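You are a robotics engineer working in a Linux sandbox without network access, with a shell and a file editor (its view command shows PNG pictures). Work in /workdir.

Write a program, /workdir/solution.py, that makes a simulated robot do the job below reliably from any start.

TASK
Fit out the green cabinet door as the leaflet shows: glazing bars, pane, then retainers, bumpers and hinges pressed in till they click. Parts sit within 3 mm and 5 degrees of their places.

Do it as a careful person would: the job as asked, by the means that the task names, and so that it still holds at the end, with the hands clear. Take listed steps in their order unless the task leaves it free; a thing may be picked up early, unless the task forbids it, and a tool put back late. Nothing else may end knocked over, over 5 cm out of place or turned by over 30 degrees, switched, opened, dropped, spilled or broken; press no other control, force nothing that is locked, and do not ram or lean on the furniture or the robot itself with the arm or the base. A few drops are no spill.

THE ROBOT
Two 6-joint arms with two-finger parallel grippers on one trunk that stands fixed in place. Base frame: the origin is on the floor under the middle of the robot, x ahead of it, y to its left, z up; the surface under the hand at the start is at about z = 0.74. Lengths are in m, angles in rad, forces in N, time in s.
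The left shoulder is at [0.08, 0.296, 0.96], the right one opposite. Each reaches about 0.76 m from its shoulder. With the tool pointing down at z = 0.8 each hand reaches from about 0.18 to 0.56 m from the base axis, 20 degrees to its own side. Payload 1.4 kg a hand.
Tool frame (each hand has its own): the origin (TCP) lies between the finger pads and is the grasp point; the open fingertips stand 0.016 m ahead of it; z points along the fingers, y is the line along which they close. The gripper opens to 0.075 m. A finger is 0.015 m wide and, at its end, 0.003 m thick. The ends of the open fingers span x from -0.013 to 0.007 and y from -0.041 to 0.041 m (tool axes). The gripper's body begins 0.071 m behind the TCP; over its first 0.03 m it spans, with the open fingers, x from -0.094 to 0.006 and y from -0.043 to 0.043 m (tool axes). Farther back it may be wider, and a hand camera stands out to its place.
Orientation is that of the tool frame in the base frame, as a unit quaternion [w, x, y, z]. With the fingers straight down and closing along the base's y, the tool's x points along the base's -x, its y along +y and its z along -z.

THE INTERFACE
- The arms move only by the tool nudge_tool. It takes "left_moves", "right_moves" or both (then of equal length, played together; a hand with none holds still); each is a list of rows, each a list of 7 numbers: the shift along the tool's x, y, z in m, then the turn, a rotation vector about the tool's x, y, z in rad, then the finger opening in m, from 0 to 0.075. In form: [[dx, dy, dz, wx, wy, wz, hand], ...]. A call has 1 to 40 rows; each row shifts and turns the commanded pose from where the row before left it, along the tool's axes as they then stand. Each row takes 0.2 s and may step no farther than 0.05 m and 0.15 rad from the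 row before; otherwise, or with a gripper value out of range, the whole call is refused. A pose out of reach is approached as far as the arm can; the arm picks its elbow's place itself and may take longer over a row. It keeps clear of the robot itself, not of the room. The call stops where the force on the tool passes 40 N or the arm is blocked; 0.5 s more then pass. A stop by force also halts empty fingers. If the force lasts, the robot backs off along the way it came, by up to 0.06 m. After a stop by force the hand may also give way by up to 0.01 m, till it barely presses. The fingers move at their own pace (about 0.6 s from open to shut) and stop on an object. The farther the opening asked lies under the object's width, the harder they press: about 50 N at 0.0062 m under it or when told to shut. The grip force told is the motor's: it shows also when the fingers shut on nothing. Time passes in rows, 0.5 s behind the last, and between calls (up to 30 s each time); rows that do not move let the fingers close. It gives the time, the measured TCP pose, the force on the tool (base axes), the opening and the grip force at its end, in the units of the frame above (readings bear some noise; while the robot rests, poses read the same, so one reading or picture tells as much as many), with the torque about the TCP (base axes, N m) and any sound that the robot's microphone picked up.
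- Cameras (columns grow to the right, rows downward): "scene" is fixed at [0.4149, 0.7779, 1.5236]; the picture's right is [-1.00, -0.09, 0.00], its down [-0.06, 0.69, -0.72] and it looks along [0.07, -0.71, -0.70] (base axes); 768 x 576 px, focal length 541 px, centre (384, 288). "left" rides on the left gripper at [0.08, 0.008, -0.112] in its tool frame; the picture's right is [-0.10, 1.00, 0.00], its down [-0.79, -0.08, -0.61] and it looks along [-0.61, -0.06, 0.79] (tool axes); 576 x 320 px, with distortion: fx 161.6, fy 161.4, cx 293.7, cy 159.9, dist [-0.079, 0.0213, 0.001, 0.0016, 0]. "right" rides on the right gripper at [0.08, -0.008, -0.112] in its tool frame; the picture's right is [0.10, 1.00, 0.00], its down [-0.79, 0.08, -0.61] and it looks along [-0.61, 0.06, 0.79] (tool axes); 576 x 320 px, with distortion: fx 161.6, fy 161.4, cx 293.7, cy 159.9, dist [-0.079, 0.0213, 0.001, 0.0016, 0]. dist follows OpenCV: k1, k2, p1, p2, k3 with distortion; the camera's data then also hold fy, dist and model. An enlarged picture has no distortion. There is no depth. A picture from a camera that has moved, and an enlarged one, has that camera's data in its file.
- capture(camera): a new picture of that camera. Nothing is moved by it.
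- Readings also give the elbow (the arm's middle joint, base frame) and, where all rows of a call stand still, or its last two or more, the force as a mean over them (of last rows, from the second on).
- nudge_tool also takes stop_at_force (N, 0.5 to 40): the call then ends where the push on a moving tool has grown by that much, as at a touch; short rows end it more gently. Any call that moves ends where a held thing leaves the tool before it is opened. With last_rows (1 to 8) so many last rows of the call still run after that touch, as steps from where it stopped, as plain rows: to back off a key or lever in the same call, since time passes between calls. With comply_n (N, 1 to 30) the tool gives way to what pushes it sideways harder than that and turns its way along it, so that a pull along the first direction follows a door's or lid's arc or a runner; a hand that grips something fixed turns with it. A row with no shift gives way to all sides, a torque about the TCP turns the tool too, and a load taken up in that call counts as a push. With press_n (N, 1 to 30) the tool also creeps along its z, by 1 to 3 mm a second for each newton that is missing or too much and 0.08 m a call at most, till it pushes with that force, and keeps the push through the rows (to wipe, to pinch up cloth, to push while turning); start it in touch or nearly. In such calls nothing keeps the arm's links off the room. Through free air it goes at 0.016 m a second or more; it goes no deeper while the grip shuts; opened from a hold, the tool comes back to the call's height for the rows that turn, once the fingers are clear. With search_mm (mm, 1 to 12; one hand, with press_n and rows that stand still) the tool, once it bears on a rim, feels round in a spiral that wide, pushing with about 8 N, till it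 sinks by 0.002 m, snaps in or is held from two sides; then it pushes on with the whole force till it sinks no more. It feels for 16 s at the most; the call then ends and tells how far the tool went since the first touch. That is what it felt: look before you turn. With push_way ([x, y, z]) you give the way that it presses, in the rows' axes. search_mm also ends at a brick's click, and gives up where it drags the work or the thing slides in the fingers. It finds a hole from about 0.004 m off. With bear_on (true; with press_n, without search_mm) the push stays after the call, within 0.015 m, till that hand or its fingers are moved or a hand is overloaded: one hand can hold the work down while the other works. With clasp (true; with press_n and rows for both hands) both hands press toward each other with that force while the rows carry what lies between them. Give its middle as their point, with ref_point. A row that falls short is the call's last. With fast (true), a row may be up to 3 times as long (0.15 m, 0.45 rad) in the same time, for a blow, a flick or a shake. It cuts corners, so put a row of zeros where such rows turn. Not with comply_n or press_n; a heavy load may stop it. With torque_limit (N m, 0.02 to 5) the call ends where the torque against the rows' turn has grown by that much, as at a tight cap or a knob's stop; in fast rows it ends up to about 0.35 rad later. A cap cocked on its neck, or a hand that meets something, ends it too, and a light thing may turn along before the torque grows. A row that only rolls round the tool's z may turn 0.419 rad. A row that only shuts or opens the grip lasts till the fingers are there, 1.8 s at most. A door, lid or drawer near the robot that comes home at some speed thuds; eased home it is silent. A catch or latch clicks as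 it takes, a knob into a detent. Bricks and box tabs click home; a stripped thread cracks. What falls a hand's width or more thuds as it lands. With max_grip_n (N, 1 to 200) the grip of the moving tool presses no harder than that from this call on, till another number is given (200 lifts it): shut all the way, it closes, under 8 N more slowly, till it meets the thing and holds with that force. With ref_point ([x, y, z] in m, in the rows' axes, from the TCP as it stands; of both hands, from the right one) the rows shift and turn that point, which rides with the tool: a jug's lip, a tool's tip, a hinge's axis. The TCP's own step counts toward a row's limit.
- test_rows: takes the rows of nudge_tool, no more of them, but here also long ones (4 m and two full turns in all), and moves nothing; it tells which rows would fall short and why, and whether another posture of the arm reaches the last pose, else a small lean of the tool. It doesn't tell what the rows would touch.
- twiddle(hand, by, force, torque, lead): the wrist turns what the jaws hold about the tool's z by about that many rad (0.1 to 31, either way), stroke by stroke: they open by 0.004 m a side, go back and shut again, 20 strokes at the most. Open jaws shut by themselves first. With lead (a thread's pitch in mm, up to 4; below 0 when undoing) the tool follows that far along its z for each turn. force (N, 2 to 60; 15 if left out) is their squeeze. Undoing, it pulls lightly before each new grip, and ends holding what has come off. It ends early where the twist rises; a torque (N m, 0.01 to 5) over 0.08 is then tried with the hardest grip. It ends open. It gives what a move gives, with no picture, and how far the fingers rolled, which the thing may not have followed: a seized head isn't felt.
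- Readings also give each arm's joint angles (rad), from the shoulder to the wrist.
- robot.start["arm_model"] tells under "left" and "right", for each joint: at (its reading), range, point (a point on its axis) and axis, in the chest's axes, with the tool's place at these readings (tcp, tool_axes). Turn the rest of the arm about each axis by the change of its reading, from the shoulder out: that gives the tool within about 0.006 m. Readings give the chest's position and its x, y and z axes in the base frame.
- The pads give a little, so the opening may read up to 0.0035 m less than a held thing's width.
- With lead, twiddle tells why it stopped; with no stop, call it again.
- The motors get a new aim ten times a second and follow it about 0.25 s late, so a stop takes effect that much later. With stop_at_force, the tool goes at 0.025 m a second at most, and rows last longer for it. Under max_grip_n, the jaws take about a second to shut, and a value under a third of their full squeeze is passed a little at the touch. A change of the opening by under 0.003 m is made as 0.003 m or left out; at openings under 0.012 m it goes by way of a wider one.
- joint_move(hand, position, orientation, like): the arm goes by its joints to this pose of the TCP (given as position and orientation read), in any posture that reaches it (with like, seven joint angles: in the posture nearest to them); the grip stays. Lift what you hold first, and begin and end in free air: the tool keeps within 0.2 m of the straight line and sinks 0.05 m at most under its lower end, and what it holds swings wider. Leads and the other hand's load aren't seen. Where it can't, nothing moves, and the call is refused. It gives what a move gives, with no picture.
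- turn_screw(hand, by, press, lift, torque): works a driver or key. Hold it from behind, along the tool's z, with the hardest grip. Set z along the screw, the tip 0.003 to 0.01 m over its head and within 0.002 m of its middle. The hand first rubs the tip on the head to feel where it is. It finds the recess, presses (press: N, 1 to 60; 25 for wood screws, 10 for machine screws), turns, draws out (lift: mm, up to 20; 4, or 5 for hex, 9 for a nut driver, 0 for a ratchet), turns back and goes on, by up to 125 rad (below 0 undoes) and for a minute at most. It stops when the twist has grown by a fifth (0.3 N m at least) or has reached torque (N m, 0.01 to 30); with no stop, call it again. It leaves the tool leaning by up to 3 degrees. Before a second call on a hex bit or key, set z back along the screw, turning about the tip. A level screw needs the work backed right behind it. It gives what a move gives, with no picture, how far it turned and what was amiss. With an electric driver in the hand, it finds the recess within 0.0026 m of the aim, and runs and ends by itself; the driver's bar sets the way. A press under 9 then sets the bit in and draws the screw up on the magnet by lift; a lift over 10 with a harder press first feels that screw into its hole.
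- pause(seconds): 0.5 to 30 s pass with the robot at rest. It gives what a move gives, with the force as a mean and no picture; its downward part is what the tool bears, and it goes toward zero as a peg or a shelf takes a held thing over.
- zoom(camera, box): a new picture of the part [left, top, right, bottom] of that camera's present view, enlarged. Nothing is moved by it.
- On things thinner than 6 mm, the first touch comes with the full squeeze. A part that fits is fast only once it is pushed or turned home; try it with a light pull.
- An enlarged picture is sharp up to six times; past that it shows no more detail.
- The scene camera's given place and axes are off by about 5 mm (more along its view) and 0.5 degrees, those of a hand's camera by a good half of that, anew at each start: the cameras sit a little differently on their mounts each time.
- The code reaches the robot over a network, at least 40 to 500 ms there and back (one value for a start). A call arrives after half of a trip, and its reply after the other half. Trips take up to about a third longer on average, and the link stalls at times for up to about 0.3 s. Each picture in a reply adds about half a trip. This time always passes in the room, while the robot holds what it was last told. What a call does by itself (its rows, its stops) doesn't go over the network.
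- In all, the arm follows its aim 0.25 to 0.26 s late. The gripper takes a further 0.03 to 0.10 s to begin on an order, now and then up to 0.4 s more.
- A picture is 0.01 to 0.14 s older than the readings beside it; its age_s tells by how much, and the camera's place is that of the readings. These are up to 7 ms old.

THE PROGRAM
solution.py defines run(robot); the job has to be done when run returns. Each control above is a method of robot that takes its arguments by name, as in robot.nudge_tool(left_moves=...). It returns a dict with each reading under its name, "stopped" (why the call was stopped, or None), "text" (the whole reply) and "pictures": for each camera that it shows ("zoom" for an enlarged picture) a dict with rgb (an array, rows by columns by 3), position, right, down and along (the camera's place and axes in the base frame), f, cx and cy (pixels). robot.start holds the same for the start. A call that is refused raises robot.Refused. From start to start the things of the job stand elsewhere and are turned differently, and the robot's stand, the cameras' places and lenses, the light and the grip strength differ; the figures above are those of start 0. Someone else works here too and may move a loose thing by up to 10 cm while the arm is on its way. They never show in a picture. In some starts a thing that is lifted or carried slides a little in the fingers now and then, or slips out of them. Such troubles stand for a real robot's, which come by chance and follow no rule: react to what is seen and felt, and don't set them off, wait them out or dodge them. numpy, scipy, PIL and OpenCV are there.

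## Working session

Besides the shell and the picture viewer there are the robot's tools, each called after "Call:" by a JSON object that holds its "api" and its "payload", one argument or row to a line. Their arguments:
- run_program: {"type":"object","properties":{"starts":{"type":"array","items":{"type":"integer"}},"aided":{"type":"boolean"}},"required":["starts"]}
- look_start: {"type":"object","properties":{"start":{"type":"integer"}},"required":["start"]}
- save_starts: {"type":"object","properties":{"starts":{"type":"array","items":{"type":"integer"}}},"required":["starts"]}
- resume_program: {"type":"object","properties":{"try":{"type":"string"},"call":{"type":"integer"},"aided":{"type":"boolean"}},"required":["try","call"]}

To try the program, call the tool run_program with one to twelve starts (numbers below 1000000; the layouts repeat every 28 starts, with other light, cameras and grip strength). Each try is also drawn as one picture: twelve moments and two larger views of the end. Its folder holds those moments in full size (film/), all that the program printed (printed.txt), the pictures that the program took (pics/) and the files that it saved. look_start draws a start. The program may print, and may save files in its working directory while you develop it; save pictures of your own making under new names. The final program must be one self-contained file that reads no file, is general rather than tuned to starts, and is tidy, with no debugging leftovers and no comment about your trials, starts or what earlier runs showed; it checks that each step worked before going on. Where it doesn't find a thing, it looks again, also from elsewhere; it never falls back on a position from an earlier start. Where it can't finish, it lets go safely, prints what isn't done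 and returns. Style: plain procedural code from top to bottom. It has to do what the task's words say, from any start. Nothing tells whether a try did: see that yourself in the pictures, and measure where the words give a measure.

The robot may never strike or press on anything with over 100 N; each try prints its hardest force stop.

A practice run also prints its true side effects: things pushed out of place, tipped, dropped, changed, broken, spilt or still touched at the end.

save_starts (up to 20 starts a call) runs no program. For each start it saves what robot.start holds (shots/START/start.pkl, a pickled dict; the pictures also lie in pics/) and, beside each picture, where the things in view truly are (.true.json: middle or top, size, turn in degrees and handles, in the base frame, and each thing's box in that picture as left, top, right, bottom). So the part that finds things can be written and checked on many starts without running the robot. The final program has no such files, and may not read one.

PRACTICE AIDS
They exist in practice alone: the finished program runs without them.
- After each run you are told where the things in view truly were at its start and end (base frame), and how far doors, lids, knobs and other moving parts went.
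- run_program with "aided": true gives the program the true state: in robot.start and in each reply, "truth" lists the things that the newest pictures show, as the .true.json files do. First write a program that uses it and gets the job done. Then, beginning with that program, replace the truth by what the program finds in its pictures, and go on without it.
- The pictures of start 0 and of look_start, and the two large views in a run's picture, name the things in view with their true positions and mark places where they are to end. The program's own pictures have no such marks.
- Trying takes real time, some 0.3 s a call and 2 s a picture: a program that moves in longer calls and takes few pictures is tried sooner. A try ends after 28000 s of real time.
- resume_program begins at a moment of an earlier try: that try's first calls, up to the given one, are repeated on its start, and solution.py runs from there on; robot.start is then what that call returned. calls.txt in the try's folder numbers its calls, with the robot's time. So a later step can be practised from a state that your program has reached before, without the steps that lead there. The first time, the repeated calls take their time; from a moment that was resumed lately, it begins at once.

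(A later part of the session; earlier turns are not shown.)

View /workdir/dev/corner_check.png

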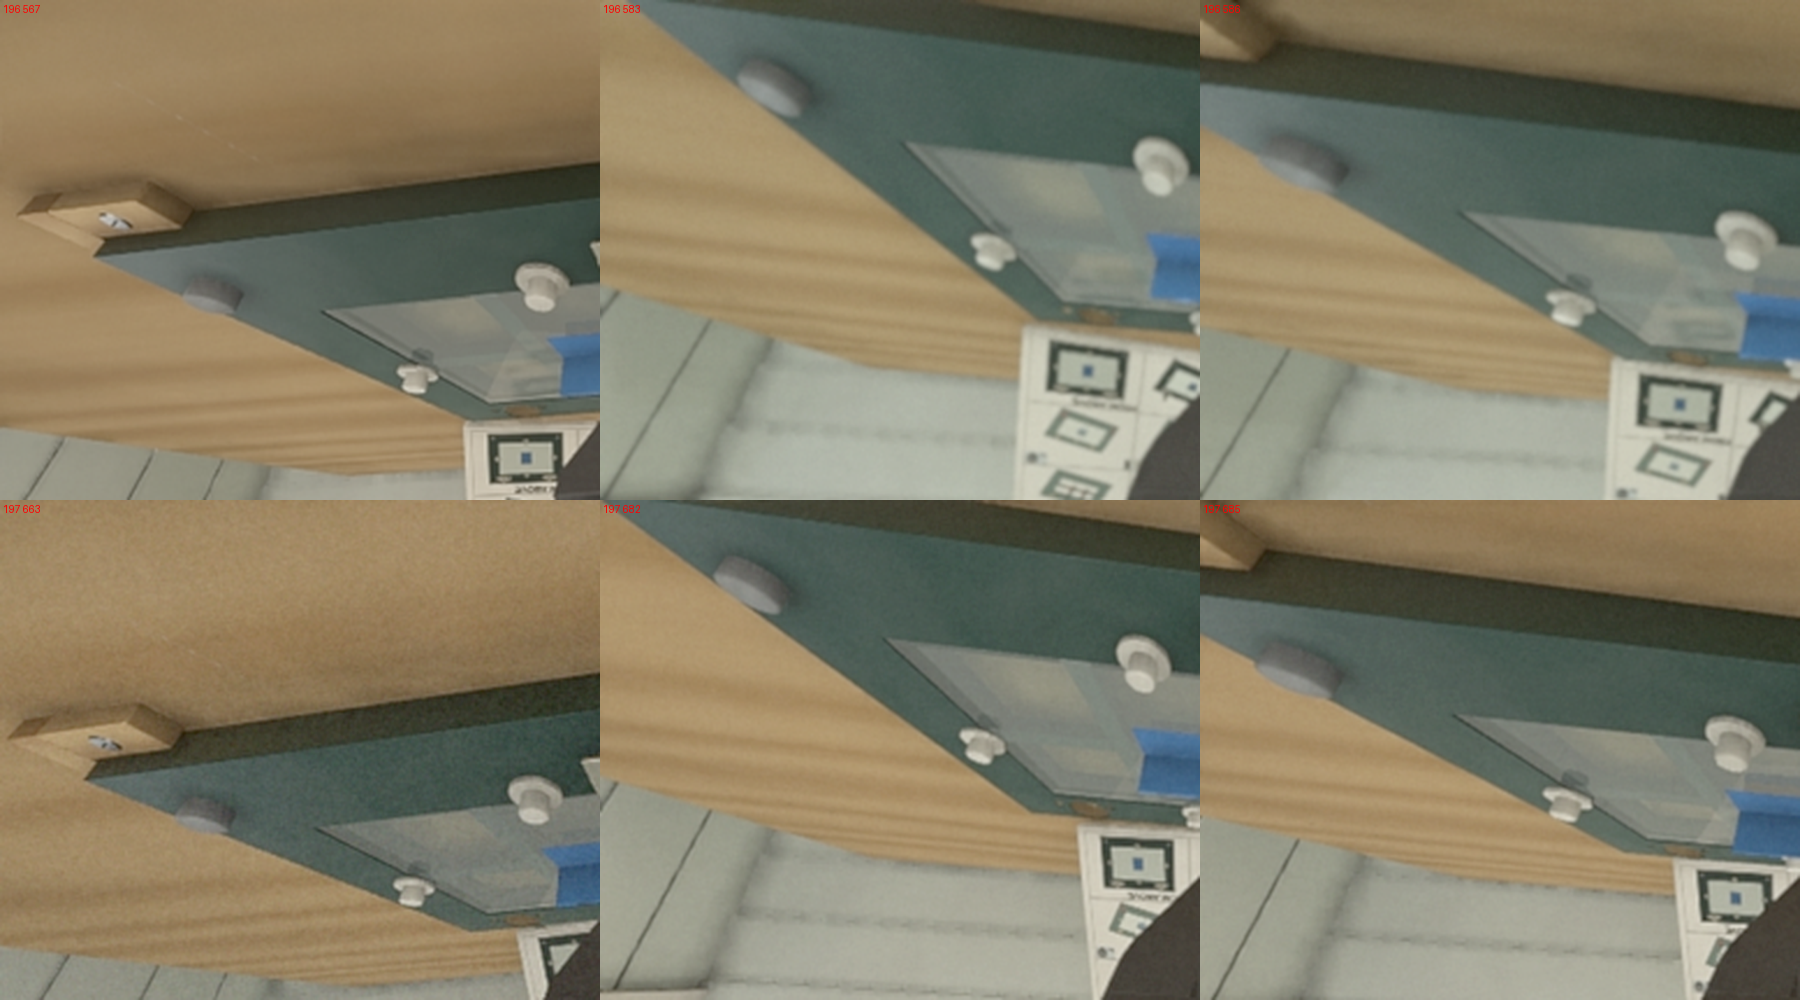

